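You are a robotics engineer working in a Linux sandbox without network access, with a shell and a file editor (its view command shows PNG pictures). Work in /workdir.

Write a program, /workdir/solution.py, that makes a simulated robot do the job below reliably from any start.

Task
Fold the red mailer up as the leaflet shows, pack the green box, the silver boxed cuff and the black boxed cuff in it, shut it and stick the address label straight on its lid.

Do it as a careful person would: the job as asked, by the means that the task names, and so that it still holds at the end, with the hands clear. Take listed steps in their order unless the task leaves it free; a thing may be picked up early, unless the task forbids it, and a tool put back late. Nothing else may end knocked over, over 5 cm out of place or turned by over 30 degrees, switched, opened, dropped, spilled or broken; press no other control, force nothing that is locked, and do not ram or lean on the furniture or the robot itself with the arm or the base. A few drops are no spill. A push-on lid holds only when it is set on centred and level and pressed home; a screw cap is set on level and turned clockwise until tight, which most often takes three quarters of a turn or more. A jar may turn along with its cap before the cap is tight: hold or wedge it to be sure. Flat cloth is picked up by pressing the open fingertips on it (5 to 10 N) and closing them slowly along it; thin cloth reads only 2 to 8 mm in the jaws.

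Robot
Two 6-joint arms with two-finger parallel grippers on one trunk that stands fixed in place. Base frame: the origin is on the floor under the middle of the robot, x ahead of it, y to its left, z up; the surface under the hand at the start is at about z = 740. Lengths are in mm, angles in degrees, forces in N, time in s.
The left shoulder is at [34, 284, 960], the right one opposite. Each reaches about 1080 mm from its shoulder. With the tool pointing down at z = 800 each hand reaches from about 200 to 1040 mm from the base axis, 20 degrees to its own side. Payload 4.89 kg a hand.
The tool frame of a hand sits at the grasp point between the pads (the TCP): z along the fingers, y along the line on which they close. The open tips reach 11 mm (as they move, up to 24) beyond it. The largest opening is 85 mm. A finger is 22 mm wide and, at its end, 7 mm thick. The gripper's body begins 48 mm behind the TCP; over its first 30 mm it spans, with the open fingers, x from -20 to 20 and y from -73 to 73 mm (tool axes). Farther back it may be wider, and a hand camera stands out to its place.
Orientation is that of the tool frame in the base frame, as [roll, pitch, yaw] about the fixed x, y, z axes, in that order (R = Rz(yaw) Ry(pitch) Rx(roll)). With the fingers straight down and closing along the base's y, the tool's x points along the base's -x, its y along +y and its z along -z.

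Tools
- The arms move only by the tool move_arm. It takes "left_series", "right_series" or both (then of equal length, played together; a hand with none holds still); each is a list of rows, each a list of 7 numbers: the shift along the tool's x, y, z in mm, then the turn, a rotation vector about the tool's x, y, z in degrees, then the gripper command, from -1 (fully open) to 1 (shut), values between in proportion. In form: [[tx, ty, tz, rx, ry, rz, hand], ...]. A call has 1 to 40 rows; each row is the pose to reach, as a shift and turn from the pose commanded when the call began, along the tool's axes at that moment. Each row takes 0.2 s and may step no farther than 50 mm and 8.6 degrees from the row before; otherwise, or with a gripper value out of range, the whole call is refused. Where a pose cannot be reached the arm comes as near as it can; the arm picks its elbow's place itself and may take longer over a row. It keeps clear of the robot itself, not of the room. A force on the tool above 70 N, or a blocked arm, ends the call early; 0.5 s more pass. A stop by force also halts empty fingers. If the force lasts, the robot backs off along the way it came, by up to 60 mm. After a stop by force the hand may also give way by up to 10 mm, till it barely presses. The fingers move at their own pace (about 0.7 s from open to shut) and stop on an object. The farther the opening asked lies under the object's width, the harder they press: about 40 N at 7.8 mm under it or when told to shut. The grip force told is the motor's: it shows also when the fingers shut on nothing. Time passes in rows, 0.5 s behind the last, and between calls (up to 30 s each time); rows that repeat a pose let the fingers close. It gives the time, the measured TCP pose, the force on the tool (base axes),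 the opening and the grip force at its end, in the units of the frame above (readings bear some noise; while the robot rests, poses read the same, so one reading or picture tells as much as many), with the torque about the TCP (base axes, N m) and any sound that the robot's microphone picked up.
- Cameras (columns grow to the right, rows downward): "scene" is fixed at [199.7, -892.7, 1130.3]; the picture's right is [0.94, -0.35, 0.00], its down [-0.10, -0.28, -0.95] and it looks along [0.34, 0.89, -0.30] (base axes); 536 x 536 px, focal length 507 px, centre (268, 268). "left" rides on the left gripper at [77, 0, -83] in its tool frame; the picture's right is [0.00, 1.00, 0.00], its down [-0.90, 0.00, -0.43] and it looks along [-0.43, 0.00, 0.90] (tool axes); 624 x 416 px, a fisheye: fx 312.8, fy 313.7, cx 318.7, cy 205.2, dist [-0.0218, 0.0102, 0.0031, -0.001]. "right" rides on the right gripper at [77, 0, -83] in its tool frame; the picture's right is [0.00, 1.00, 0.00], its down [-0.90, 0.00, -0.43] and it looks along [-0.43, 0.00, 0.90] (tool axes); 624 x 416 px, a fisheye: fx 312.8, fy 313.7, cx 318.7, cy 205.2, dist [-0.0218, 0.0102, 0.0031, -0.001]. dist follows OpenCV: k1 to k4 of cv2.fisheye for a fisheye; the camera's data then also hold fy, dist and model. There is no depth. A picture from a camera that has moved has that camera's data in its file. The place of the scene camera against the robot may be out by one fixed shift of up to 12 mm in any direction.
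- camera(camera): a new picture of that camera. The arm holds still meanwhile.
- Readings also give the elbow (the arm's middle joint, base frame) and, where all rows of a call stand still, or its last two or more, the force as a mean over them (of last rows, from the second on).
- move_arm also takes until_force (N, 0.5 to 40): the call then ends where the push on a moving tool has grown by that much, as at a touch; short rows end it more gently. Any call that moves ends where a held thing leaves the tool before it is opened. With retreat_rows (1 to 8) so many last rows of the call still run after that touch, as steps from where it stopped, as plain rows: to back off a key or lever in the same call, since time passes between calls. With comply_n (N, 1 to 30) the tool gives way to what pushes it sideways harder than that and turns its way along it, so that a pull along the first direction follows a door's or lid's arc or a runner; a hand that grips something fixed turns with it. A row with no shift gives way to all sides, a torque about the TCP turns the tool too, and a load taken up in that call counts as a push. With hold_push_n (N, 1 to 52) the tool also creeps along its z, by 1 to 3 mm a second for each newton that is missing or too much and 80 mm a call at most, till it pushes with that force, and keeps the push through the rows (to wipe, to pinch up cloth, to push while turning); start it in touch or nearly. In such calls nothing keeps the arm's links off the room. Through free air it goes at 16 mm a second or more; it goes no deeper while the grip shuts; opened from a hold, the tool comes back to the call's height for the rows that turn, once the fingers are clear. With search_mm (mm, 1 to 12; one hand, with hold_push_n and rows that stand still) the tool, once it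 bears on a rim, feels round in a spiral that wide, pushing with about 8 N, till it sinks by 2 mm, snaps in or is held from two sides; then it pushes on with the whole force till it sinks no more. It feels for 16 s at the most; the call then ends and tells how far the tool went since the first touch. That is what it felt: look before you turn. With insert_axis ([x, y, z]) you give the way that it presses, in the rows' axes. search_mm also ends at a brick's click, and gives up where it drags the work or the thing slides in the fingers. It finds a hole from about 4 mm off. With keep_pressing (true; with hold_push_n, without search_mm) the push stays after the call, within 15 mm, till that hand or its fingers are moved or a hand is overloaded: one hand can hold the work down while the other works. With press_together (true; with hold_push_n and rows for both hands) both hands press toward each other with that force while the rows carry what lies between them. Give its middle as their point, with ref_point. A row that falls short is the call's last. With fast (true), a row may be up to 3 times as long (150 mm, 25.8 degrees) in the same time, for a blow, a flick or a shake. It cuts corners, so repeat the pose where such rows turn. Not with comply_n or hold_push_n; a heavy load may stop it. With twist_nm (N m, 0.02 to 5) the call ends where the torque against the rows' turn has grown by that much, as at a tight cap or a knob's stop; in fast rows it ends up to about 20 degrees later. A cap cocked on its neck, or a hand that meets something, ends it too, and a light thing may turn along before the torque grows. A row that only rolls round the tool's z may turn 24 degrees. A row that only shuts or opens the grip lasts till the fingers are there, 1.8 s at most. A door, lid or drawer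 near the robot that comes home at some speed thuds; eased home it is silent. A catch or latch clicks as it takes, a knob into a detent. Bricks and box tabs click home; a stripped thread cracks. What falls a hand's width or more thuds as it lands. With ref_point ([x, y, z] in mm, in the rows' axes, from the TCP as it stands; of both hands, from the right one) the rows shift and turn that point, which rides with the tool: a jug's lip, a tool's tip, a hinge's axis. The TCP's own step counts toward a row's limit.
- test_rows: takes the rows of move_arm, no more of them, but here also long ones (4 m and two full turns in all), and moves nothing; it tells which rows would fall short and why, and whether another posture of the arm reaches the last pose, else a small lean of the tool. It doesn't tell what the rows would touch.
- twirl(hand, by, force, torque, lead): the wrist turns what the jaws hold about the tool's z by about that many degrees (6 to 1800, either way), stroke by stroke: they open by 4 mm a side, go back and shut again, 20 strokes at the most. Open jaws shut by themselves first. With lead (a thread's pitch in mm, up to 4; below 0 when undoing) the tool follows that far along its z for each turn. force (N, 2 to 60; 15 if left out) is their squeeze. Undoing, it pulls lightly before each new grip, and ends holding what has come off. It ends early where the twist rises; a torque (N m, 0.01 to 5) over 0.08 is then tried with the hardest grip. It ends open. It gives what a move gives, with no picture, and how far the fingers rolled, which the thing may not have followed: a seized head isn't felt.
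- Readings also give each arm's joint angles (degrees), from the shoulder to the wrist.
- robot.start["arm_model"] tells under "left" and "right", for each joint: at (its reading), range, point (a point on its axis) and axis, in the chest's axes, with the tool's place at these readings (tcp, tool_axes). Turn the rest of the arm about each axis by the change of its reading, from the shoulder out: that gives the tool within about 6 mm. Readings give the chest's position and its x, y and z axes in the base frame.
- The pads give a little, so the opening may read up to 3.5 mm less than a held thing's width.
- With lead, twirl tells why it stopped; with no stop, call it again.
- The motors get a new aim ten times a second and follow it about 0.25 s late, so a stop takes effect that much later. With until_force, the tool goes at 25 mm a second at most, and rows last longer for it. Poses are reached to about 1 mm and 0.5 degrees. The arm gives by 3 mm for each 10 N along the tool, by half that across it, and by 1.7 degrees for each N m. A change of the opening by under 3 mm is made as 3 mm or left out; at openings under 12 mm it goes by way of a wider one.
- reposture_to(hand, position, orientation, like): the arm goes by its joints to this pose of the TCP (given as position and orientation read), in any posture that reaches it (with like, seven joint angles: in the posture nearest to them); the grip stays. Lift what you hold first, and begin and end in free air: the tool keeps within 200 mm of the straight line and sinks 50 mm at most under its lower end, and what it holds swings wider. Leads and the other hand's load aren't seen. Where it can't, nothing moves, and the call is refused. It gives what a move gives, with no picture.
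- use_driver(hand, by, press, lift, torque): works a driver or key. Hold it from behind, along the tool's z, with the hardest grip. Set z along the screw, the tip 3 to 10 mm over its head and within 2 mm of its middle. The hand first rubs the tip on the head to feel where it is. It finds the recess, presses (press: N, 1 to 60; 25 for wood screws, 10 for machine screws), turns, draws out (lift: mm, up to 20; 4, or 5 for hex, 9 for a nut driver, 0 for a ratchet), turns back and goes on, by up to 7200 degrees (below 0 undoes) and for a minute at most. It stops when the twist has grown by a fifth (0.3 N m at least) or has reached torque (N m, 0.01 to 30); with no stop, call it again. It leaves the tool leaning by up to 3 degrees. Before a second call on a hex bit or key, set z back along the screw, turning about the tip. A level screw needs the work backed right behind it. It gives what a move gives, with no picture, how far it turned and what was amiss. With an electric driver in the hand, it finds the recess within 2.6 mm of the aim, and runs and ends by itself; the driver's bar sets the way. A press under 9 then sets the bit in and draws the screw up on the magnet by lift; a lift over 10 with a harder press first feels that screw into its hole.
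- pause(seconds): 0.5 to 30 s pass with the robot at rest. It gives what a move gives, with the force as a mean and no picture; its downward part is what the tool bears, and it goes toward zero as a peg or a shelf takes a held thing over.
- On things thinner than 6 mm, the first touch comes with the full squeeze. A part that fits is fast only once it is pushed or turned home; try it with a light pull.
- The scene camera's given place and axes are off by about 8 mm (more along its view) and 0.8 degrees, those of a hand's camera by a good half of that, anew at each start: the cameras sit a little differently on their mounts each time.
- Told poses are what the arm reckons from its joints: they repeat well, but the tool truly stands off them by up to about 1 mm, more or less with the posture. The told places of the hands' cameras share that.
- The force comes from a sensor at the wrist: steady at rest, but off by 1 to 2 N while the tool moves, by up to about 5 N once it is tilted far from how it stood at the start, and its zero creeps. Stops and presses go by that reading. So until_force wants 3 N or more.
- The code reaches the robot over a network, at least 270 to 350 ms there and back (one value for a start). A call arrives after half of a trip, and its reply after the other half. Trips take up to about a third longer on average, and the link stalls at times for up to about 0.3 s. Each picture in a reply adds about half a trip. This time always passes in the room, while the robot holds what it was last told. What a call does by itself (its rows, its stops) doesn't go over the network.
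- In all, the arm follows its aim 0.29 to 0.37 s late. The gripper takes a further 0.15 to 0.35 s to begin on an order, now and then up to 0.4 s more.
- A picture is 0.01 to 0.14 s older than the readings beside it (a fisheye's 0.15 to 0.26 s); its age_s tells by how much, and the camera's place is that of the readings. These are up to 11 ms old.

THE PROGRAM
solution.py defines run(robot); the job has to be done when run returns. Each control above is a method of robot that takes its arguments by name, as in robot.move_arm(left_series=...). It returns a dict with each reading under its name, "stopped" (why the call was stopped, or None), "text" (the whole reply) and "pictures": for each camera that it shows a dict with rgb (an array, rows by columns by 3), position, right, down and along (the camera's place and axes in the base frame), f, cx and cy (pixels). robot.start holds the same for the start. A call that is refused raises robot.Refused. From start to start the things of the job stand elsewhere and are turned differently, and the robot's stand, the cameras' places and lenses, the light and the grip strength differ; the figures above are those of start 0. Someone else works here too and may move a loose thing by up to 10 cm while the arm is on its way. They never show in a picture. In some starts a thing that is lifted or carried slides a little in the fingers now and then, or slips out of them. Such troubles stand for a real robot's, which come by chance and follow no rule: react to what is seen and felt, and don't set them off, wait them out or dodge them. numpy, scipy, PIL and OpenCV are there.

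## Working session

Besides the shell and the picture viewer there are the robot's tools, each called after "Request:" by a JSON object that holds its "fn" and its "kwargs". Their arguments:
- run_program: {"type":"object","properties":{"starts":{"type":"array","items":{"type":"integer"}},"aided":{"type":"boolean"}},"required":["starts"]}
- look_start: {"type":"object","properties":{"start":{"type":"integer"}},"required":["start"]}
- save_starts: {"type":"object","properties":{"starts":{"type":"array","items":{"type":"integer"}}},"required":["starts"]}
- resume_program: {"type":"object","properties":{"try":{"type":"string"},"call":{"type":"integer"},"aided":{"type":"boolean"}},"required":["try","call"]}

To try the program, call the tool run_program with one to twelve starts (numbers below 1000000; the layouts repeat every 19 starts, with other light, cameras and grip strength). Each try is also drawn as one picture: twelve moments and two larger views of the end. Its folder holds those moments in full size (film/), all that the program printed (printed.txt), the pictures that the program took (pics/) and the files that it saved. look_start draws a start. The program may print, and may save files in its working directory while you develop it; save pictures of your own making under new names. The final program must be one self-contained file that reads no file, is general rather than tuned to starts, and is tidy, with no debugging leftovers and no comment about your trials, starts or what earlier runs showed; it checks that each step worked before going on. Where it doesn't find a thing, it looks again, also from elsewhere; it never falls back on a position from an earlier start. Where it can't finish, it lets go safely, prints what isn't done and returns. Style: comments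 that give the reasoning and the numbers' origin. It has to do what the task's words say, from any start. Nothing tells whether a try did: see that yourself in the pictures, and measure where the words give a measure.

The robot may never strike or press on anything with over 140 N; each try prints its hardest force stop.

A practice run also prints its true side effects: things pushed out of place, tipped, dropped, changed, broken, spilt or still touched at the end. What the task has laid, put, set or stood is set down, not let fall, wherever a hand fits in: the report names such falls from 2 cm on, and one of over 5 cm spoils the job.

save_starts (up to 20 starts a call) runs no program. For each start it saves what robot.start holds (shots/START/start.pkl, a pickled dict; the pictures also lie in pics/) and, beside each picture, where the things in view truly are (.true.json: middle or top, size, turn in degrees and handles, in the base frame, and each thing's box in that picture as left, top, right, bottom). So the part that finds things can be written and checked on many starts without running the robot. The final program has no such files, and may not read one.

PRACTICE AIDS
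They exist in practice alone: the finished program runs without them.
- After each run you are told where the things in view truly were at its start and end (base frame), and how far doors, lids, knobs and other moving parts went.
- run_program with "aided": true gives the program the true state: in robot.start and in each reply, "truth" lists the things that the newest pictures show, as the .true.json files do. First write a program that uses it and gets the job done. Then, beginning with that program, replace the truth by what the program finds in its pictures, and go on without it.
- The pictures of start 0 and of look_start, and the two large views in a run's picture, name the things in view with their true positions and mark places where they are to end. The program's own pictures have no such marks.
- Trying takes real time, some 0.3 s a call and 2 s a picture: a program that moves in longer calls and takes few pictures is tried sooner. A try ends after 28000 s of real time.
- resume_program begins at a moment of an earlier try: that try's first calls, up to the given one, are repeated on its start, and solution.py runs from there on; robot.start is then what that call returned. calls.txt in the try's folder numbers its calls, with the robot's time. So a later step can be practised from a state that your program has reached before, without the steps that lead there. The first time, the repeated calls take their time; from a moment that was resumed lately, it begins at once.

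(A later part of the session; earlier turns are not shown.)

Request:
{"fn": "run_program", "kwargs": {"starts": [8,16,12,19,20,21,22,24,26,28,33,34], "aided": true}}

```text
start 8: the program ran to its end; ended at 1063 s after 600 calls; force stops 1, the hardest at 70 N; side effects: none; picture: runs/097_start8/film.png
truly, at the start (base frame, mm): red mailer middle [398.0, 69.0, 741.0], turned -110.0 degrees; green box middle [373.0, 382.0, 751.0], turned 106.0 degrees; red mailer inside top [401.0, 67.0, 743.0], turned -110.0 degrees; boxed cuff middle [654.0, -167.0, 774.0], turned -14.0 degrees; boxed cuff middle [561.0, -337.0, 774.0], turned 150.0 degrees; address label middle [583.0, 359.0, 815.0], turned -103.0 degrees; label feeder middle [616.0, 352.0, 777.0], turned -103.0 degrees; red mailer left inner wall middle [478.0, 293.0, 741.0], turned to 0.0 degrees (shut 90.0, open 0.0); red mailer right lid wing middle [551.0, -127.0, 741.0], turned to 0.0 degrees (shut 90.0, open 0.0); red mailer left wall top middle [464.0, 253.0, 741.0], turned to 0.0 degrees (shut 90.0, open 0.0); red mailer left back ear middle [544.0, 165.0, 741.0], turned to 0.0 degrees (shut 90.0, open 0.0); red mailer left outer wall middle [449.0, 213.0, 741.0], turned to -0.0 degrees (shut 90.0, open 0.0); red mailer tuck flap middle [690.0, -37.0, 741.0], turned to -0.0 degrees (shut 90.0, open 0.0); red mailer lid middle [596.0, -3.0, 741.0], turned to -0.0 degrees (shut 90.0, open 0.0); red mailer right back ear middle [448.0, -99.0, 741.0], turned to 0.0 degrees (shut 90.0, open 0.0); red mailer left lid wing middle [640.0, 121.0, 741.0], turned to 0.0 degrees (shut 90.0, open 0.0)
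truly, at the end (base frame, mm): address label middle [583.0, 359.0, 815.0], turned -103.0 degrees; label feeder middle [616.0, 352.0, 777.0], turned -103.0 degrees; red mailer right wall top middle [508.0, -189.0, 820.0], turned to 94.1 degrees (shut 90.0, open 0.0); red mailer right lid wing middle [509.0, -181.0, 789.0], turned to 89.3 degrees (shut 90.0, open 0.0); red mailer right outer wall middle [508.0, -192.0, 781.0], turned to 89.7 degrees (shut 90.0, open 0.0); red mailer right inner wall middle [508.0, -185.0, 781.0], turned to 85.4 degrees (shut 90.0, open 0.0); red mailer lid middle [509.0, -78.0, 819.0], turned to 90.8 degrees (shut 90.0, open 0.0); red mailer tuck flap middle [445.0, -78.0, 780.0], turned to 88.9 degrees (shut 90.0, open 0.0); red mailer front wall middle [442.0, -78.0, 781.0], turned to 89.3 degrees (shut 90.0, open 0.0); red mailer left wall top middle [509.0, 32.0, 820.0], turned to 93.0 degrees (shut 90.0, open 0.0); red mailer back wall middle [575.0, -79.0, 781.0], turned to 91.0 degrees (shut 90.0, open 0.0); red mailer left outer wall middle [509.0, 35.0, 781.0], turned to 89.7 degrees (shut 90.0, open 0.0); red mailer left inner wall middle [509.0, 28.0, 781.0], turned to 86.5 degrees (shut 90.0, open 0.0); red mailer left lid wing middle [510.0, 24.0, 789.0], turned to 89.3 degrees (shut 90.0, open 0.0)
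truly, parts that move: red mailer left inner wall turns from 90 (shut) to 0 (open) degrees: 0 at the start, 0 to 105 on the way, 86.5 at the end; red mailer right lid wing turns from 90 (shut) to 0 (open) degrees: 0 at the start, -18.5 to 170.3 on the way, 89.3 at the end; red mailer left wall top turns from 90 (shut) to 0 (open) degrees: 0 at the start, 0 to 98.4 on the way, 93 at the end; red mailer left back ear turns from 90 (shut) to 0 (open) degrees: 0 at the start, -39 to 166 on the way, 89.6 at the end; red mailer left outer wall turns from 90 (shut) to 0 (open) degrees: -0 at the start, -0 to 90.3 on the way, 89.7 at the end; red mailer tuck flap turns from 90 (shut) to 0 (open) degrees: -0 at the start, -0 to 115.3 on the way, 88.9 at the end; red mailer lid turns from 90 (shut) to 0 (open) degrees: -0 at the start, -59.9 to 90.8 on the way, 90.8 at the end; red mailer right back ear turns from 90 (shut) to 0 (open) degrees: 0 at the start, -78.6 to 159 on the way, 89.6 at the end
raise_front: stopped in row 37 (right hand): the force on the tool passed its limit at 70 N (the readings are from after the stop); the commanded pose is now the measured one
raise_front: creases out of place: {'front': 61}
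the green box slipped out
peel: the left hand cannot reach its goal
Stopped: the left hand cannot reach its goal. Not done: stick the label on.
on occurred:

Traceback (most recent call last):
  File "solution.py", line 1675, in run
    step()
    ~~~~^^
  File "solution.py", line 1730, in wrapped
    try: r = f(self, *a, **k)
             ~^^^^^^^^^^^^^^^
  File "solution.py", line 1664, in label
    self.withdraw()
    ~~~~~~~~~~~~~^^
  File "solution.py", line 667, in withdraw
    self.move(hand, (position - 60 * R[:, 2], R, None), step=15)
    ~~~~~~~~~^^^^^^^^^^^^^^^^^^^^^^^^^^^^^^^^^^^^^^^^^^^^^^^^^^^
  File "solution.py", line 635, in move
    return self.play({hand: waypoints}, **options)
           ~~~~~~~~~^^^^^^^^^^^^^^^^^^^^^^^^^^^^^^
  File "solution.py", line 630, in play
    raise Trouble(f'the {hand} hand cannot reach its goal')
<run_path>.Trouble: the left hand cannot reach its goal

During handling of the above exception, another exception occurred:

Traceback (most recent call last):
  File "solution.py", line 1784, in run
    else: _run(p)
          ~~~~^^^
  File "solution.py", line 1678, in run
    job.withdraw()
    ~~~~~~~~~~~~^^
  File "solution.py", line 667, in withdraw
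    self.move(hand, (position - 60 * R[:, 2], R, None), step=15)
    ~~~~~~~~~^^^^^^^^^^^^^^^^^^^^^^^^^^^^^^^^^^^^^^^^^^^^^^^^^^^
  File "solution.py", line 635, in move
    return self.play({hand: waypoints}, **options)
           ~~~~~~~~~^^^^^^^^^^^^^^^^^^^^^^^^^^^^^^
  File "solution.py", line 630, in play
    raise Trouble(f'the {hand} hand cannot reach its goal')
<run_path>.Trouble: the left hand cannot reach its goal

end 1062.8 calls 600

start 16: the program ran to its end; ended at 1159 s after 642 calls; force stops 0; side effects: none; picture: runs/097_start16/film.png
truly, at the start (base frame, mm): red mailer middle [520.0, 25.0, 741.0], turned -84.0 degrees; green box middle [539.0, 394.0, 751.0], turned -62.0 degrees; red mailer inside top [524.0, 25.0, 743.0], turned -84.0 degrees; boxed cuff middle [827.0, -272.0, 774.0], turned 99.0 degrees; boxed cuff middle [610.0, -350.0, 774.0], turned -69.0 degrees; address label middle [749.0, 339.0, 815.0], turned -126.0 degrees; red mailer right inner wall middle [546.0, -212.0, 741.0], turned to 0.0 degrees (shut 90.0, open 0.0); red mailer right wall top middle [541.0, -170.0, 741.0], turned to 0.0 degrees (shut 90.0, open 0.0); red mailer right outer wall middle [536.0, -127.0, 741.0], turned to -0.0 degrees (shut 90.0, open 0.0); red mailer right back ear middle [639.0, -103.0, 741.0], turned to 0.0 degrees (shut 90.0, open 0.0); label feeder middle [776.0, 319.0, 777.0], turned -126.0 degrees; red mailer right front ear middle [431.0, -126.0, 741.0], turned to -0.0 degrees (shut 90.0, open 0.0); red mailer right lid wing middle [743.0, -83.0, 741.0], turned to 0.0 degrees (shut 90.0, open 0.0); red mailer left lid wing middle [714.0, 179.0, 741.0], turned to 0.0 degrees (shut 90.0, open 0.0); red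 mailer back wall middle [625.0, 36.0, 741.0], turned to -0.0 degrees (shut 90.0, open 0.0); red mailer left back ear middle [608.0, 176.0, 741.0], turned to 0.0 degrees (shut 90.0, open 0.0)
truly, at the end (base frame, mm): red mailer middle [506.0, -78.0, 741.0], turned -89.0 degrees; address label middle [507.0, -104.0, 820.0], turned -88.0 degrees; red mailer right wall top middle [508.0, -189.0, 820.0], turned to 94.1 degrees (shut 90.0, open 0.0); red mailer lid middle [507.0, -78.0, 818.0], turned to 91.5 degrees (shut 90.0, open 0.0); red mailer right lid wing middle [509.0, -181.0, 788.0], turned to 89.3 degrees (shut 90.0, open 0.0); red mailer right inner wall middle [508.0, -185.0, 781.0], turned to 85.3 degrees (shut 90.0, open 0.0); red mailer right outer wall middle [508.0, -192.0, 781.0], turned to 89.7 degrees (shut 90.0, open 0.0); red mailer back wall middle [572.0, -77.0, 781.0], turned to 90.6 degrees (shut 90.0, open 0.0); red mailer tuck flap middle [443.0, -79.0, 780.0], turned to 88.2 degrees (shut 90.0, open 0.0); red mailer front wall middle [439.0, -79.0, 781.0], turned to 89.4 degrees (shut 90.0, open 0.0); red mailer left wall top middle [505.0, 32.0, 820.0], turned to 92.7 degrees (shut 90.0, open 0.0); red mailer left lid wing middle [507.0, 24.0, 788.0], turned to 89.3 degrees (shut 90.0, open 0.0); red mailer left inner wall middle [505.0, 28.0, 781.0], turned to 86.8 degrees (shut 90.0, open 0.0); red mailer left outer wall middle [505.0, 35.0, 781.0], turned to 89.7 degrees (shut 90.0, open 0.0); label feeder middle [776.0, 319.0, 777.0], turned -126.0 degrees
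truly, parts that move: red mailer right inner wall turns from 90 (shut) to 0 (open) degrees: 0 at the start, 0 to 111 on the way, 85.3 at the end; red mailer right wall top turns from 90 (shut) to 0 (open) degrees: 0 at the start, 0 to 94.8 on the way, 94.1 at the end; red mailer right outer wall turns from 90 (shut) to 0 (open) degrees: -0 at the start, -0 to 90.3 on the way, 89.7 at the end; red mailer right back ear turns from 90 (shut) to 0 (open) degrees: 0 at the start, -78.8 to 160.8 on the way, 89.6 at the end; red mailer right front ear turns from 90 (shut) to 0 (open) degrees: -0 at the start, -78.8 to 166.1 on the way, 89.6 at the end; red mailer right lid wing turns from 90 (shut) to 0 (open) degrees: 0 at the start, -19.5 to 170 on the way, 89.3 at the end; red mailer left lid wing turns from 90 (shut) to 0 (open) degrees: 0 at the start, 0 to 167.6 on the way, 89.3 at the end; red mailer back wall turns from 90 (shut) to 0 (open) degrees: -0 at the start, -0 to 162.5 on the way, 90.6 at the end
The mailer is folded, packed, shut and labelled.
end 1158.5 calls 642

start 12: the program ran to its end; ended at 1149 s after 626 calls; force stops 0; side effects: none; picture: runs/097_start12/film.png
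truly, at the start (base frame, mm): red mailer middle [475.0, 83.0, 741.0], turned -69.0 degrees; green box middle [483.0, 493.0, 751.0], turned -173.0 degrees; red mailer inside top [478.0, 84.0, 743.0], turned -69.0 degrees; boxed cuff middle [719.0, -143.0, 774.0], turned -84.0 degrees; boxed cuff middle [551.0, -240.0, 774.0], turned 25.0 degrees; address label middle [689.0, 390.0, 815.0], turned -84.0 degrees; label feeder middle [721.0, 394.0, 777.0], turned -84.0 degrees; red mailer left lid wing middle [622.0, 283.0, 741.0], turned to 0.0 degrees (shut 90.0, open 0.0); red mailer left back ear middle [521.0, 251.0, 741.0], turned to 0.0 degrees (shut 90.0, open 0.0); red mailer right outer wall middle [531.0, -60.0, 741.0], turned to -0.0 degrees (shut 90.0, open 0.0); red mailer right wall top middle [546.0, -100.0, 741.0], turned to 0.0 degrees (shut 90.0, open 0.0); red mailer right inner wall middle [562.0, -139.0, 741.0], turned to 0.0 degrees (shut 90.0, open 0.0); red mailer right back ear middle [624.0, -9.0, 741.0], turned to 0.0 degrees (shut 90.0, open 0.0); red mailer right front ear middle [429.0, -86.0, 741.0], turned to -0.0 degrees (shut 90.0, open 0.0); red mailer lid middle [671.0, 160.0, 741.0], turned to -0.0 degrees (shut 90.0, open 0.0); red mailer tuck flap middle [764.0, 197.0, 741.0], turned to -0.0 degrees (shut 90.0, open 0.0)
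truly, at the end (base frame, mm): red mailer middle [511.0, -76.0, 741.0], turned -90.0 degrees; address label middle [511.0, -100.0, 820.0], turned -89.0 degrees; red mailer right wall top middle [512.0, -186.0, 820.0], turned to 93.4 degrees (shut 90.0, open 0.0); red mailer lid middle [512.0, -76.0, 818.0], turned to 91.5 degrees (shut 90.0, open 0.0); red mailer right lid wing middle [513.0, -178.0, 788.0], turned to 89.6 degrees (shut 90.0, open 0.0); red mailer right inner wall middle [512.0, -183.0, 781.0], turned to 86.1 degrees (shut 90.0, open 0.0); red mailer right outer wall middle [512.0, -190.0, 781.0], turned to 89.7 degrees (shut 90.0, open 0.0); red mailer back wall middle [577.0, -76.0, 781.0], turned to 90.6 degrees (shut 90.0, open 0.0); red mailer tuck flap middle [447.0, -77.0, 780.0], turned to 88.2 degrees (shut 90.0, open 0.0); red mailer front wall middle [444.0, -77.0, 781.0], turned to 89.4 degrees (shut 90.0, open 0.0); red mailer left wall top middle [510.0, 34.0, 820.0], turned to 92.8 degrees (shut 90.0, open 0.0); red mailer left lid wing middle [512.0, 26.0, 788.0], turned to 89.3 degrees (shut 90.0, open 0.0); red mailer left inner wall middle [510.0, 30.0, 781.0], turned to 86.7 degrees (shut 90.0, open 0.0); red mailer left outer wall middle [510.0, 37.0, 781.0], turned to 89.7 degrees (shut 90.0, open 0.0); label feeder middle [721.0, 394.0, 777.0], turned -84.0 degrees
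truly, parts that move: red mailer left lid wing turns from 90 (shut) to 0 (open) degrees: 0 at the start, 0 to 166.8 on the way, 89.3 at the end; red mailer left back ear turns from 90 (shut) to 0 (open) degrees: 0 at the start, -78.8 to 163.4 on the way, 89.6 at the end; red mailer right outer wall turns from 90 (shut) to 0 (open) degrees: -0 at the start, -0.1 to 90.3 on the way, 89.7 at the end; red mailer right wall top turns from 90 (shut) to 0 (open) degrees: 0 at the start, 0 to 94.9 on the way, 93.4 at the end; red mailer right inner wall turns from 90 (shut) to 0 (open) degrees: 0 at the start, 0 to 110.7 on the way, 86.1 at the end; red mailer right back ear turns from 90 (shut) to 0 (open) degrees: 0 at the start, -78.8 to 159.7 on the way, 89.6 at the end; red mailer right front ear turns from 90 (shut) to 0 (open) degrees: -0 at the start, -78.8 to 165.3 on the way, 89.6 at the end; red mailer lid turns from 90 (shut) to 0 (open) degrees: -0 at the start, -60.1 to 91.5 on the way, 91.5 at the end
The mailer is folded, packed, shut and labelled.
end 1148.3 calls 626

start 19: the program ran to its end; ended at 1198 s after 648 calls; force stops 0; side effects: none; picture: runs/097_start19/film.png
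truly, at the start (base frame, mm): red mailer middle [531.0, -30.0, 741.0], turned -89.0 degrees; green box middle [397.0, 284.0, 751.0], turned -23.0 degrees; red mailer inside top [535.0, -30.0, 743.0], turned -89.0 degrees; boxed cuff middle [547.0, -377.0, 774.0], turned 65.0 degrees; boxed cuff middle [730.0, -280.0, 774.0], turned -57.0 degrees; address label middle [614.0, 281.0, 815.0], turned -61.0 degrees; label feeder middle [643.0, 297.0, 777.0], turned -61.0 degrees; red mailer left inner wall middle [525.0, 208.0, 741.0], turned to 0.0 degrees (shut 90.0, open 0.0); red mailer left wall top middle [526.0, 166.0, 741.0], turned to 0.0 degrees (shut 90.0, open 0.0); red mailer right wall top middle [536.0, -226.0, 741.0], turned to 0.0 degrees (shut 90.0, open 0.0); red mailer right outer wall middle [535.0, -183.0, 741.0], turned to -0.0 degrees (shut 90.0, open 0.0); red mailer left back ear middle [632.0, 113.0, 741.0], turned to 0.0 degrees (shut 90.0, open 0.0); red mailer right inner wall middle [537.0, -268.0, 741.0], turned to 0.0 degrees (shut 90.0, open 0.0); red mailer right back ear middle [639.0, -168.0, 741.0], turned to 0.0 degrees (shut 90.0, open 0.0); red mailer left outer wall middle [527.0, 123.0, 741.0], turned to -0.0 degrees (shut 90.0, open 0.0); red mailer left lid wing middle [738.0, 107.0, 741.0], turned to 0.0 degrees (shut 90.0, open 0.0)
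truly, at the end (base frame, mm): red mailer middle [507.0, -78.0, 741.0], turned -89.0 degrees; address label middle [508.0, -104.0, 820.0], turned -88.0 degrees; red mailer right wall top middle [508.0, -189.0, 820.0], turned to 93.9 degrees (shut 90.0, open 0.0); red mailer lid middle [508.0, -78.0, 818.0], turned to 91.5 degrees (shut 90.0, open 0.0); red mailer right lid wing middle [510.0, -181.0, 788.0], turned to 89.3 degrees (shut 90.0, open 0.0); red mailer right inner wall middle [508.0, -185.0, 781.0], turned to 85.6 degrees (shut 90.0, open 0.0); red mailer right outer wall middle [509.0, -192.0, 781.0], turned to 89.7 degrees (shut 90.0, open 0.0); red mailer back wall middle [573.0, -78.0, 781.0], turned to 90.6 degrees (shut 90.0, open 0.0); red mailer tuck flap middle [443.0, -79.0, 780.0], turned to 88.2 degrees (shut 90.0, open 0.0); red mailer front wall middle [440.0, -79.0, 781.0], turned to 89.4 degrees (shut 90.0, open 0.0); red mailer left wall top middle [505.0, 32.0, 820.0], turned to 92.8 degrees (shut 90.0, open 0.0); red mailer left lid wing middle [507.0, 23.0, 788.0], turned to 90.6 degrees (shut 90.0, open 0.0); red mailer left inner wall middle [506.0, 28.0, 781.0], turned to 86.6 degrees (shut 90.0, open 0.0); red mailer left outer wall middle [505.0, 35.0, 781.0], turned to 89.7 degrees (shut 90.0, open 0.0); label feeder middle [643.0, 297.0, 777.0], turned -61.0 degrees
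truly, parts that move: red mailer left inner wall turns from 90 (shut) to 0 (open) degrees: 0 at the start, 0 to 109.1 on the way, 86.6 at the end; red mailer left wall top turns from 90 (shut) to 0 (open) degrees: 0 at the start, 0 to 99 on the way, 92.8 at the end; red mailer right wall top turns from 90 (shut) to 0 (open) degrees: 0 at the start, 0 to 94.8 on the way, 93.9 at the end; red mailer right outer wall turns from 90 (shut) to 0 (open) degrees: -0 at the start, -0 to 90.3 on the way, 89.7 at the end; red mailer left back ear turns from 90 (shut) to 0 (open) degrees: 0 at the start, -39.6 to 164.3 on the way, 89.6 at the end; red mailer right inner wall turns from 90 (shut) to 0 (open) degrees: 0 at the start, 0 to 110.8 on the way, 85.6 at the end; red mailer right back ear turns from 90 (shut) to 0 (open) degrees: 0 at the start, -78.7 to 159.9 on the way, 89.6 at the end; red mailer left outer wall turns from 90 (shut) to 0 (open) degrees: -0 at the start, -0 to 90.3 on the way, 89.7 at the end
The mailer is folded, packed, shut and labelled.
end 1197.7 calls 648

start 20: the program ran to its end; ended at 1130 s after 640 calls; force stops 0; side effects: none; picture: runs/097_start20/film.png
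truly, at the start (base frame, mm): red mailer middle [424.0, 39.0, 741.0], turned -77.0 degrees; green box middle [359.0, 463.0, 751.0], turned -70.0 degrees; red mailer inside top [428.0, 40.0, 743.0], turned -77.0 degrees; boxed cuff middle [636.0, -336.0, 774.0], turned 158.0 degrees; boxed cuff middle [782.0, -178.0, 774.0], turned 49.0 degrees; address label middle [703.0, 359.0, 815.0], turned -117.0 degrees; red mailer left back ear middle [494.0, 200.0, 741.0], turned to 0.0 degrees (shut 90.0, open 0.0); red mailer left lid wing middle [599.0, 216.0, 741.0], turned to 0.0 degrees (shut 90.0, open 0.0); red mailer right inner wall middle [478.0, -192.0, 741.0], turned to 0.0 degrees (shut 90.0, open 0.0); red mailer right back ear middle [558.0, -73.0, 741.0], turned to 0.0 degrees (shut 90.0, open 0.0); red mailer right lid wing middle [659.0, -41.0, 741.0], turned to 0.0 degrees (shut 90.0, open 0.0); red mailer left outer wall middle [389.0, 188.0, 741.0], turned to -0.0 degrees (shut 90.0, open 0.0); red mailer left wall top middle [380.0, 230.0, 741.0], turned to 0.0 degrees (shut 90.0, open 0.0); red mailer right wall top middle [469.0, -151.0, 741.0], turned to 0.0 degrees (shut 90.0, open 0.0); red mailer left inner wall middle [370.0, 271.0, 741.0], turned to 0.0 degrees (shut 90.0, open 0.0); red mailer right outer wall middle [459.0, -110.0, 741.0], turned to -0.0 degrees (shut 90.0, open 0.0)
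truly, at the end (base frame, mm): red mailer middle [508.0, -79.0, 741.0], turned -90.0 degrees; address label middle [508.0, -104.0, 820.0], turned -89.0 degrees; red mailer right wall top middle [508.0, -189.0, 820.0], turned to 94.2 degrees (shut 90.0, open 0.0); red mailer lid middle [508.0, -79.0, 818.0], turned to 91.5 degrees (shut 90.0, open 0.0); red mailer right lid wing middle [510.0, -181.0, 788.0], turned to 89.3 degrees (shut 90.0, open 0.0); red mailer right inner wall middle [508.0, -185.0, 781.0], turned to 85.3 degrees (shut 90.0, open 0.0); red mailer right outer wall middle [508.0, -192.0, 781.0], turned to 89.7 degrees (shut 90.0, open 0.0); red mailer back wall middle [574.0, -78.0, 781.0], turned to 90.6 degrees (shut 90.0, open 0.0); red mailer tuck flap middle [444.0, -79.0, 780.0], turned to 88.2 degrees (shut 90.0, open 0.0); red mailer front wall middle [441.0, -79.0, 781.0], turned to 89.4 degrees (shut 90.0, open 0.0); red mailer left wall top middle [507.0, 31.0, 820.0], turned to 93.0 degrees (shut 90.0, open 0.0); red mailer left lid wing middle [509.0, 24.0, 788.0], turned to 89.3 degrees (shut 90.0, open 0.0); red mailer left inner wall middle [507.0, 28.0, 781.0], turned to 86.5 degrees (shut 90.0, open 0.0); red mailer left outer wall middle [507.0, 35.0, 781.0], turned to 89.7 degrees (shut 90.0, open 0.0); label feeder middle [732.0, 344.0, 777.0], turned -117.0 degrees
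truly, parts that move: red mailer left back ear turns from 90 (shut) to 0 (open) degrees: 0 at the start, -78.8 to 164.7 on the way, 89.6 at the end; red mailer left lid wing turns from 90 (shut) to 0 (open) degrees: 0 at the start, 0 to 168.6 on the way, 89.3 at the end; red mailer right inner wall turns from 90 (shut) to 0 (open) degrees: 0 at the start, 0 to 110.8 on the way, 85.3 at the end; red mailer right back ear turns from 90 (shut) to 0 (open) degrees: 0 at the start, -78.8 to 160.6 on the way, 89.6 at the end; red mailer right lid wing turns from 90 (shut) to 0 (open) degrees: 0 at the start, -19.4 to 170.7 on the way, 89.3 at the end; red mailer left outer wall turns from 90 (shut) to 0 (open) degrees: -0 at the start, -0 to 90.3 on the way, 89.7 at the end; red mailer left wall top turns from 90 (shut) to 0 (open) degrees: 0 at the start, 0 to 99.2 on the way, 93 at the end; red mailer right wall top turns from 90 (shut) to 0 (open) degrees: 0 at the start, 0 to 94.7 on the way, 94.2 at the end
The mailer is folded, packed, shut and labelled.
end 1129.3 calls 640

start 21: the program ran to its end; ended at 1141 s after 615 calls; force stops 0; side effects: none; picture: runs/097_start21/film.png
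truly, at the start (base frame, mm): red mailer middle [436.0, -102.0, 741.0], turned -70.0 degrees; green box middle [417.0, 234.0, 751.0], turned 124.0 degrees; red mailer inside top [440.0, -100.0, 743.0], turned -70.0 degrees; boxed cuff middle [640.0, -328.0, 774.0], turned 163.0 degrees; boxed cuff middle [443.0, -433.0, 774.0], turned 160.0 degrees; address label middle [572.0, 269.0, 815.0], turned -91.0 degrees; red mailer left lid wing middle [589.0, 94.0, 741.0], turned to 0.0 degrees (shut 90.0, open 0.0); red mailer left back ear middle [486.0, 66.0, 741.0], turned to 0.0 degrees (shut 90.0, open 0.0); label feeder middle [605.0, 269.0, 777.0], turned -91.0 degrees; red mailer right inner wall middle [518.0, -325.0, 741.0], turned to 0.0 degrees (shut 90.0, open 0.0); red mailer lid middle [634.0, -29.0, 741.0], turned to -0.0 degrees (shut 90.0, open 0.0); red mailer back wall middle [536.0, -65.0, 741.0], turned to -0.0 degrees (shut 90.0, open 0.0); red mailer right wall top middle [504.0, -286.0, 741.0], turned to 0.0 degrees (shut 90.0, open 0.0); red mailer left outer wall middle [384.0, 42.0, 741.0], turned to -0.0 degrees (shut 90.0, open 0.0); red mailer left wall top middle [369.0, 82.0, 741.0], turned to 0.0 degrees (shut 90.0, open 0.0); red mailer tuck flap middle [728.0, 5.0, 741.0], turned to -0.0 degrees (shut 90.0, open 0.0)
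truly, at the end (base frame, mm): address label middle [505.0, -100.0, 820.0], turned -89.0 degrees; red mailer right wall top middle [505.0, -186.0, 820.0], turned to 94.5 degrees (shut 90.0, open 0.0); red mailer lid middle [506.0, -75.0, 818.0], turned to 91.5 degrees (shut 90.0, open 0.0); red mailer right lid wing middle [507.0, -178.0, 788.0], turned to 89.3 degrees (shut 90.0, open 0.0); red mailer right inner wall middle [505.0, -182.0, 781.0], turned to 85.0 degrees (shut 90.0, open 0.0); red mailer right outer wall middle [505.0, -189.0, 781.0], turned to 89.7 degrees (shut 90.0, open 0.0); red mailer back wall middle [572.0, -76.0, 781.0], turned to 90.6 degrees (shut 90.0, open 0.0); red mailer tuck flap middle [442.0, -75.0, 780.0], turned to 88.2 degrees (shut 90.0, open 0.0); red mailer front wall middle [439.0, -75.0, 781.0], turned to 89.4 degrees (shut 90.0, open 0.0); red mailer left wall top middle [506.0, 35.0, 820.0], turned to 92.8 degrees (shut 90.0, open 0.0); red mailer left lid wing middle [508.0, 27.0, 788.0], turned to 89.3 degrees (shut 90.0, open 0.0); red mailer left inner wall middle [506.0, 31.0, 781.0], turned to 86.7 degrees (shut 90.0, open 0.0); red mailer left outer wall middle [506.0, 38.0, 781.0], turned to 89.7 degrees (shut 90.0, open 0.0); label feeder middle [605.0, 269.0, 777.0], turned -91.0 degrees; mailer leaflet middle [935.0, -54.0, 873.0], turned -96.0 degrees
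truly, parts that move: red mailer left lid wing turns from 90 (shut) to 0 (open) degrees: 0 at the start, 0 to 170.4 on the way, 89.3 at the end; red mailer left back ear turns from 90 (shut) to 0 (open) degrees: 0 at the start, -78.8 to 164.7 on the way, 89.6 at the end; red mailer right inner wall turns from 90 (shut) to 0 (open) degrees: 0 at the start, 0 to 110.9 on the way, 85 at the end; red mailer lid turns from 90 (shut) to 0 (open) degrees: -0 at the start, -60.5 to 91.5 on the way, 91.5 at the end; red mailer back wall turns from 90 (shut) to 0 (open) degrees: -0 at the start, -0 to 162.3 on the way, 90.6 at the end; red mailer right wall top turns from 90 (shut) to 0 (open) degrees: 0 at the start, 0 to 94.9 on the way, 94.5 at the end; red mailer left outer wall turns from 90 (shut) to 0 (open) degrees: -0 at the start, -0 to 90.3 on the way, 89.7 at the end; red mailer left wall top turns from 90 (shut) to 0 (open) degrees: 0 at the start, 0 to 99 on the way, 92.8 at the end
The mailer is folded, packed, shut and labelled.
end 1140.4 calls 615

start 22: the program ran to its end; ended at 82 s after 53 calls; force stops 0; side effects: none; picture: runs/097_start22/film.png
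truly, at the start (base frame, mm): red mailer middle [439.0, 45.0, 741.0], turned -102.0 degrees; green box middle [515.0, 413.0, 751.0], turned -2.0 degrees; red mailer inside top [443.0, 44.0, 743.0], turned -102.0 degrees; boxed cuff middle [692.0, -239.0, 774.0], turned -17.0 degrees; boxed cuff middle [536.0, -299.0, 774.0], turned -179.0 degrees; address label middle [728.0, 339.0, 815.0], turned -86.0 degrees; red mailer left inner wall middle [487.0, 278.0, 741.0], turned to 0.0 degrees (shut 90.0, open 0.0); red mailer left wall top middle [479.0, 237.0, 741.0], turned to 0.0 degrees (shut 90.0, open 0.0); red mailer right back ear middle [513.0, -113.0, 741.0], turned to 0.0 degrees (shut 90.0, open 0.0); red mailer left outer wall middle [470.0, 195.0, 741.0], turned to -0.0 degrees (shut 90.0, open 0.0); red mailer left back ear middle [570.0, 161.0, 741.0], turned to 0.0 degrees (shut 90.0, open 0.0); red mailer right lid wing middle [618.0, -127.0, 741.0], turned to 0.0 degrees (shut 90.0, open 0.0); red mailer right outer wall middle [408.0, -105.0, 741.0], turned to -0.0 degrees (shut 90.0, open 0.0); label feeder middle [761.0, 341.0, 777.0], turned -86.0 degrees; red mailer right wall top middle [399.0, -147.0, 741.0], turned to 0.0 degrees (shut 90.0, open 0.0); red mailer back wall middle [543.0, 24.0, 741.0], turned to -0.0 degrees (shut 90.0, open 0.0)
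truly, at the end (base frame, mm): red mailer middle [439.0, 45.0, 741.0], turned -102.0 degrees; green box middle [515.0, 413.0, 751.0], turned -2.0 degrees; red mailer inside top [443.0, 44.0, 743.0], turned -102.0 degrees; boxed cuff middle [692.0, -239.0, 774.0], turned -17.0 degrees; boxed cuff middle [536.0, -299.0, 774.0], turned -179.0 degrees; address label middle [728.0, 339.0, 815.0], turned -86.0 degrees; red mailer left inner wall middle [487.0, 278.0, 741.0], turned to 0.0 degrees (shut 90.0, open 0.0); red mailer left wall top middle [479.0, 237.0, 741.0], turned to 0.0 degrees (shut 90.0, open 0.0); red mailer left outer wall middle [470.0, 195.0, 741.0], turned to -0.0 degrees (shut 90.0, open 0.0); red mailer left back ear middle [570.0, 161.0, 741.0], turned to 0.0 degrees (shut 90.0, open 0.0); red mailer left front ear middle [365.0, 204.0, 741.0], turned to -0.0 degrees (shut 90.0, open 0.0); red mailer right back ear middle [513.0, -113.0, 741.0], turned to 0.0 degrees (shut 90.0, open 0.0); red mailer right outer wall middle [408.0, -105.0, 741.0], turned to -0.0 degrees (shut 90.0, open 0.0); label feeder middle [761.0, 341.0, 777.0], turned -86.0 degrees; red mailer right wall top middle [399.0, -147.0, 741.0], turned to 0.0 degrees (shut 90.0, open 0.0); red mailer right inner wall middle [390.0, -188.0, 741.0], turned to 0.0 degrees (shut 90.0, open 0.0)
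truly, parts that move: red mailer left inner wall turns from 90 (shut) to 0 (open) degrees: 0 at the start, 0 to 0 on the way, 0 at the end; red mailer left wall top turns from 90 (shut) to 0 (open) degrees: 0 at the start, 0 to 0 on the way, 0 at the end; red mailer right back ear turns from 90 (shut) to 0 (open) degrees: 0 at the start, 0 to 0 on the way, 0 at the end; red mailer left outer wall turns from 90 (shut) to 0 (open) degrees: -0 at the start, -0 to -0 on the way, -0 at the end; red mailer left back ear turns from 90 (shut) to 0 (open) degrees: 0 at the start, 0 to 0 on the way, 0 at the end; red mailer right lid wing turns from 90 (shut) to 0 (open) degrees: 0 at the start, 0 to 0 on the way, 0 at the end; red mailer right outer wall turns from 90 (shut) to 0 (open) degrees: -0 at the start, -0 to -0 on the way, -0 at the end; red mailer right wall top turns from 90 (shut) to 0 (open) degrees: 0 at the start, 0 to 0 on the way, 0 at the end
Stopped: the boxed cuff is not to be seen. Not done: put the cuffs aside, fold the mailer, pack it, shut it, stick the label on.
end 82.0 calls 53

start 24: the program ran to its end; ended at 1229 s after 667 calls; force stops 0; side effects: none; picture: runs/097_start24/film.png
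truly, at the start (base frame, mm): red mailer middle [513.0, 19.0, 741.0], turned -84.0 degrees; green box middle [587.0, 360.0, 751.0], turned -177.0 degrees; red mailer inside top [517.0, 20.0, 743.0], turned -84.0 degrees; boxed cuff middle [721.0, -211.0, 774.0], turned 14.0 degrees; boxed cuff middle [587.0, -350.0, 774.0], turned 19.0 degrees; address label middle [763.0, 298.0, 815.0], turned -88.0 degrees; label feeder middle [796.0, 299.0, 777.0], turned -88.0 degrees; red mailer left lid wing middle [709.0, 173.0, 741.0], turned to 0.0 degrees (shut 90.0, open 0.0); red mailer left back ear middle [603.0, 170.0, 741.0], turned to 0.0 degrees (shut 90.0, open 0.0); red mailer right inner wall middle [539.0, -217.0, 741.0], turned to 0.0 degrees (shut 90.0, open 0.0); red mailer right wall top middle [534.0, -175.0, 741.0], turned to 0.0 degrees (shut 90.0, open 0.0); red mailer left inner wall middle [488.0, 256.0, 741.0], turned to 0.0 degrees (shut 90.0, open 0.0); red mailer left wall top middle [493.0, 214.0, 741.0], turned to 0.0 degrees (shut 90.0, open 0.0); red mailer right outer wall middle [530.0, -133.0, 741.0], turned to -0.0 degrees (shut 90.0, open 0.0); red mailer left outer wall middle [497.0, 172.0, 741.0], turned to -0.0 degrees (shut 90.0, open 0.0); red mailer right back ear middle [632.0, -109.0, 741.0], turned to 0.0 degrees (shut 90.0, open 0.0)
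truly, at the end (base frame, mm): red mailer middle [514.0, -74.0, 741.0], turned -90.0 degrees; address label middle [514.0, -100.0, 820.0], turned -89.0 degrees; red mailer right wall top middle [513.0, -185.0, 820.0], turned to 94.2 degrees (shut 90.0, open 0.0); red mailer lid middle [515.0, -74.0, 818.0], turned to 91.5 degrees (shut 90.0, open 0.0); red mailer right lid wing middle [515.0, -177.0, 788.0], turned to 89.3 degrees (shut 90.0, open 0.0); red mailer right inner wall middle [514.0, -181.0, 781.0], turned to 85.2 degrees (shut 90.0, open 0.0); red mailer right outer wall middle [513.0, -188.0, 781.0], turned to 89.7 degrees (shut 90.0, open 0.0); red mailer back wall middle [580.0, -75.0, 781.0], turned to 90.6 degrees (shut 90.0, open 0.0); red mailer tuck flap middle [451.0, -74.0, 780.0], turned to 88.2 degrees (shut 90.0, open 0.0); red mailer front wall middle [447.0, -74.0, 781.0], turned to 89.4 degrees (shut 90.0, open 0.0); red mailer left wall top middle [515.0, 36.0, 820.0], turned to 92.8 degrees (shut 90.0, open 0.0); red mailer left lid wing middle [517.0, 25.0, 788.0], turned to 95.1 degrees (shut 90.0, open 0.0); red mailer left inner wall middle [515.0, 32.0, 781.0], turned to 86.7 degrees (shut 90.0, open 0.0); red mailer left outer wall middle [515.0, 39.0, 781.0], turned to 89.7 degrees (shut 90.0, open 0.0); label feeder middle [796.0, 299.0, 777.0], turned -88.0 degrees
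truly, parts that move: red mailer left lid wing turns from 90 (shut) to 0 (open) degrees: 0 at the start, 0 to 170.8 on the way, 95.1 at the end; red mailer left back ear turns from 90 (shut) to 0 (open) degrees: 0 at the start, -78.8 to 165.2 on the way, 89.6 at the end; red mailer right inner wall turns from 90 (shut) to 0 (open) degrees: 0 at the start, 0 to 110.6 on the way, 85.2 at the end; red mailer right wall top turns from 90 (shut) to 0 (open) degrees: 0 at the start, 0 to 94.6 on the way, 94.2 at the end; red mailer left inner wall turns from 90 (shut) to 0 (open) degrees: 0 at the start, 0 to 100.4 on the way, 86.7 at the end; red mailer left wall top turns from 90 (shut) to 0 (open) degrees: 0 at the start, 0 to 99 on the way, 92.8 at the end; red mailer right outer wall turns from 90 (shut) to 0 (open) degrees: -0 at the start, -0 to 90.3 on the way, 89.7 at the end; red mailer left outer wall turns from 90 (shut) to 0 (open) degrees: -0 at the start, -0 to 90.3 on the way, 89.7 at the end
fold_wing: creases out of place: {'left wing': 69}
The mailer is folded, packed, shut and labelled.
end 1227.8 calls 667

start 26: the program ran to its end; ended at 1155 s after 650 calls; force stops 0; side effects: none; picture: runs/097_start26/film.png
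truly, at the start (base frame, mm): red mailer middle [484.0, 76.0, 741.0], turned -85.0 degrees; green box middle [442.0, 461.0, 751.0], turned -111.0 degrees; red mailer inside top [488.0, 76.0, 743.0], turned -85.0 degrees; boxed cuff middle [604.0, -258.0, 774.0], turned 51.0 degrees; boxed cuff middle [756.0, -280.0, 774.0], turned 56.0 degrees; address label middle [608.0, 394.0, 815.0], turned -69.0 degrees; label feeder middle [639.0, 406.0, 777.0], turned -69.0 degrees; red mailer left inner wall middle [463.0, 313.0, 741.0], turned to 0.0 degrees (shut 90.0, open 0.0); red mailer left wall top middle [466.0, 271.0, 741.0], turned to 0.0 degrees (shut 90.0, open 0.0); red mailer left outer wall middle [470.0, 228.0, 741.0], turned to -0.0 degrees (shut 90.0, open 0.0); red mailer left back ear middle [576.0, 225.0, 741.0], turned to 0.0 degrees (shut 90.0, open 0.0); red mailer left front ear middle [367.0, 206.0, 741.0], turned to -0.0 degrees (shut 90.0, open 0.0); red mailer right back ear middle [600.0, -54.0, 741.0], turned to 0.0 degrees (shut 90.0, open 0.0); red mailer left lid wing middle [682.0, 226.0, 741.0], turned to 0.0 degrees (shut 90.0, open 0.0); red mailer right wall top middle [501.0, -119.0, 741.0], turned to 0.0 degrees (shut 90.0, open 0.0); red mailer right inner wall middle [505.0, -161.0, 741.0], turned to 0.0 degrees (shut 90.0, open 0.0)
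truly, at the end (base frame, mm): address label middle [508.0, -103.0, 820.0], turned -89.0 degrees; red mailer right wall top middle [507.0, -188.0, 820.0], turned to 94.4 degrees (shut 90.0, open 0.0); red mailer lid middle [508.0, -78.0, 818.0], turned to 91.5 degrees (shut 90.0, open 0.0); red mailer right lid wing middle [509.0, -180.0, 788.0], turned to 89.3 degrees (shut 90.0, open 0.0); red mailer right inner wall middle [507.0, -184.0, 781.0], turned to 85.0 degrees (shut 90.0, open 0.0); red mailer right outer wall middle [507.0, -191.0, 781.0], turned to 89.7 degrees (shut 90.0, open 0.0); red mailer back wall middle [573.0, -78.0, 781.0], turned to 90.6 degrees (shut 90.0, open 0.0); red mailer tuck flap middle [443.0, -78.0, 780.0], turned to 88.2 degrees (shut 90.0, open 0.0); red mailer front wall middle [440.0, -78.0, 781.0], turned to 89.4 degrees (shut 90.0, open 0.0); red mailer left wall top middle [506.0, 32.0, 820.0], turned to 93.0 degrees (shut 90.0, open 0.0); red mailer left lid wing middle [508.0, 24.0, 788.0], turned to 89.3 degrees (shut 90.0, open 0.0); red mailer left inner wall middle [506.0, 28.0, 781.0], turned to 86.5 degrees (shut 90.0, open 0.0); red mailer left outer wall middle [506.0, 36.0, 781.0], turned to 89.7 degrees (shut 90.0, open 0.0); label feeder middle [639.0, 406.0, 777.0], turned -69.0 degrees
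truly, parts that move: red mailer left inner wall turns from 90 (shut) to 0 (open) degrees: 0 at the start, 0 to 102 on the way, 86.5 at the end; red mailer left wall top turns from 90 (shut) to 0 (open) degrees: 0 at the start, 0 to 99 on the way, 93 at the end; red mailer left outer wall turns from 90 (shut) to 0 (open) degrees: -0 at the start, -0 to 90.3 on the way, 89.7 at the end; red mailer left back ear turns from 90 (shut) to 0 (open) degrees: 0 at the start, -78.8 to 163.6 on the way, 89.6 at the end; red mailer left front ear turns from 90 (shut) to 0 (open) degrees: -0 at the start, -78.8 to 166 on the way, 89.6 at the end; red mailer right back ear turns from 90 (shut) to 0 (open) degrees: 0 at the start, -78.8 to 159.4 on the way, 89.6 at the end; red mailer left lid wing turns from 90 (shut) to 0 (open) degrees: 0 at the start, 0 to 168.3 on the way, 89.3 at the end; red mailer right wall top turns from 90 (shut) to 0 (open) degrees: 0 at the start, 0 to 94.8 on the way, 94.4 at the end
the green box slipped out
The mailer is folded, packed, shut and labelled.
end 1154.3 calls 650

start 28: the program ran to its end; ended at 1118 s after 611 calls; force stops 0; side effects: none; picture: runs/097_start28/film.png
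truly, at the start (base frame, mm): red mailer middle [384.0, -27.0, 741.0], turned -95.0 degrees; green box middle [304.0, 323.0, 751.0], turned -159.0 degrees; red mailer inside top [388.0, -28.0, 743.0], turned -95.0 degrees; boxed cuff middle [571.0, -386.0, 774.0], turned 15.0 degrees; boxed cuff middle [318.0, -380.0, 774.0], turned -151.0 degrees; address label middle [547.0, 261.0, 815.0], turned -72.0 degrees; label feeder middle [579.0, 270.0, 777.0], turned -72.0 degrees; red mailer left lid wing middle [606.0, 85.0, 741.0], turned to 0.0 degrees (shut 90.0, open 0.0); red mailer left back ear middle [501.0, 103.0, 741.0], turned to 0.0 degrees (shut 90.0, open 0.0); red mailer left inner wall middle [405.0, 210.0, 741.0], turned to 0.0 degrees (shut 90.0, open 0.0); red mailer right lid wing middle [582.0, -178.0, 741.0], turned to 0.0 degrees (shut 90.0, open 0.0); red mailer left wall top middle [402.0, 168.0, 741.0], turned to 0.0 degrees (shut 90.0, open 0.0); red mailer tuck flap middle [694.0, -56.0, 741.0], turned to -0.0 degrees (shut 90.0, open 0.0); red mailer lid middle [593.0, -47.0, 741.0], turned to -0.0 degrees (shut 90.0, open 0.0); red mailer left outer wall middle [398.0, 125.0, 741.0], turned to -0.0 degrees (shut 90.0, open 0.0); red mailer back wall middle [490.0, -37.0, 741.0], turned to -0.0 degrees (shut 90.0, open 0.0)
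truly, at the end (base frame, mm): red mailer middle [523.0, -73.0, 741.0], turned -88.0 degrees; boxed cuff middle [533.0, -16.0, 777.0], turned 0.0 degrees; boxed cuff middle [533.0, -131.0, 777.0], turned -179.0 degrees; address label middle [547.0, 261.0, 815.0], turned -72.0 degrees; red mailer right lid wing middle [521.0, -176.0, 833.0], turned to 89.3 degrees (shut 90.0, open 0.0); red mailer left lid wing middle [514.0, 29.0, 833.0], turned to 88.7 degrees (shut 90.0, open 0.0); red mailer right wall top middle [527.0, -183.0, 820.0], turned to 92.6 degrees (shut 90.0, open 0.0); red mailer left wall top middle [519.0, 37.0, 820.0], turned to 92.9 degrees (shut 90.0, open 0.0); red mailer tuck flap middle [447.0, -76.0, 882.0], turned to 53.6 degrees (shut 90.0, open 0.0); red mailer lid middle [535.0, -73.0, 857.0], turned to 54.7 degrees (shut 90.0, open 0.0); red mailer right outer wall middle [527.0, -187.0, 781.0], turned to 89.7 degrees (shut 90.0, open 0.0); red mailer left outer wall middle [519.0, 40.0, 781.0], turned to 89.7 degrees (shut 90.0, open 0.0); red mailer left inner wall middle [519.0, 33.0, 781.0], turned to 86.6 degrees (shut 90.0, open 0.0); red mailer front wall middle [457.0, -76.0, 781.0], turned to 90.9 degrees (shut 90.0, open 0.0); label feeder middle [579.0, 270.0, 777.0], turned -72.0 degrees
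truly, parts that move: red mailer left lid wing turns from 90 (shut) to 0 (open) degrees: 0 at the start, 0 to 168.8 on the way, 88.7 at the end; red mailer left back ear turns from 90 (shut) to 0 (open) degrees: 0 at the start, -78.8 to 165 on the way, 89.6 at the end; red mailer left inner wall turns from 90 (shut) to 0 (open) degrees: 0 at the start, 0 to 101.7 on the way, 86.6 at the end; red mailer right lid wing turns from 90 (shut) to 0 (open) degrees: 0 at the start, -19.5 to 170.6 on the way, 89.3 at the end; red mailer left wall top turns from 90 (shut) to 0 (open) degrees: 0 at the start, 0 to 99.2 on the way, 92.9 at the end; red mailer tuck flap turns from 90 (shut) to 0 (open) degrees: -0 at the start, -0 to 116.4 on the way, 53.6 at the end; red mailer lid turns from 90 (shut) to 0 (open) degrees: -0 at the start, -61.2 to 86.8 on the way, 54.7 at the end; red mailer left outer wall turns from 90 (shut) to 0 (open) degrees: -0 at the start, -0 to 90.3 on the way, 89.7 at the end
shut_lid: creases out of place: {'lid': 48}
shut_lid: creases out of place: {'lid': 53}
shut_lid: creases out of place: {'lid': 54}
Stopped: shut_lid does not succeed. Not done: shut it, stick the label on.
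end 1117.8 calls 611

start 33: the program ran to its end; ended at 1089 s after 629 calls; force stops 0; side effects: none; picture: runs/097_start33/film.png
truly, at the start (base frame, mm): red mailer middle [434.0, 114.0, 741.0], turned -101.0 degrees; green box middle [336.0, 371.0, 751.0], turned -71.0 degrees; red mailer inside top [437.0, 113.0, 743.0], turned -101.0 degrees; boxed cuff middle [572.0, -169.0, 774.0], turned 127.0 degrees; boxed cuff middle [528.0, -321.0, 774.0], turned -136.0 degrees; address label middle [627.0, 382.0, 815.0], turned -79.0 degrees; red mailer left inner wall middle [480.0, 348.0, 741.0], turned to 0.0 degrees (shut 90.0, open 0.0); red mailer left wall top middle [472.0, 306.0, 741.0], turned to 0.0 degrees (shut 90.0, open 0.0); red mailer left outer wall middle [463.0, 264.0, 741.0], turned to -0.0 degrees (shut 90.0, open 0.0); label feeder middle [660.0, 388.0, 777.0], turned -79.0 degrees; red mailer right back ear middle [509.0, -44.0, 741.0], turned to 0.0 degrees (shut 90.0, open 0.0); red mailer right lid wing middle [614.0, -57.0, 741.0], turned to 0.0 degrees (shut 90.0, open 0.0); red mailer left back ear middle [564.0, 231.0, 741.0], turned to 0.0 degrees (shut 90.0, open 0.0); red mailer left front ear middle [358.0, 272.0, 741.0], turned to -0.0 degrees (shut 90.0, open 0.0); red mailer right wall top middle [395.0, -78.0, 741.0], turned to 0.0 degrees (shut 90.0, open 0.0); red mailer right inner wall middle [387.0, -119.0, 741.0], turned to 0.0 degrees (shut 90.0, open 0.0)
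truly, at the end (base frame, mm): red mailer middle [503.0, -77.0, 741.0], turned -89.0 degrees; address label middle [504.0, -101.0, 820.0], turned -88.0 degrees; red mailer right wall top middle [505.0, -187.0, 820.0], turned to 93.9 degrees (shut 90.0, open 0.0); red mailer lid middle [504.0, -77.0, 818.0], turned to 91.5 degrees (shut 90.0, open 0.0); red mailer right lid wing middle [506.0, -179.0, 788.0], turned to 89.3 degrees (shut 90.0, open 0.0); red mailer right inner wall middle [505.0, -183.0, 781.0], turned to 85.6 degrees (shut 90.0, open 0.0); red mailer right outer wall middle [505.0, -190.0, 781.0], turned to 89.7 degrees (shut 90.0, open 0.0); red mailer back wall middle [569.0, -76.0, 781.0], turned to 90.6 degrees (shut 90.0, open 0.0); red mailer tuck flap middle [440.0, -78.0, 780.0], turned to 88.2 degrees (shut 90.0, open 0.0); red mailer front wall middle [436.0, -78.0, 781.0], turned to 89.4 degrees (shut 90.0, open 0.0); red mailer left wall top middle [502.0, 33.0, 820.0], turned to 92.7 degrees (shut 90.0, open 0.0); red mailer left lid wing middle [504.0, 25.0, 788.0], turned to 89.3 degrees (shut 90.0, open 0.0); red mailer left inner wall middle [502.0, 29.0, 781.0], turned to 86.8 degrees (shut 90.0, open 0.0); red mailer left outer wall middle [502.0, 37.0, 781.0], turned to 89.7 degrees (shut 90.0, open 0.0); label feeder middle [660.0, 388.0, 777.0], turned -79.0 degrees
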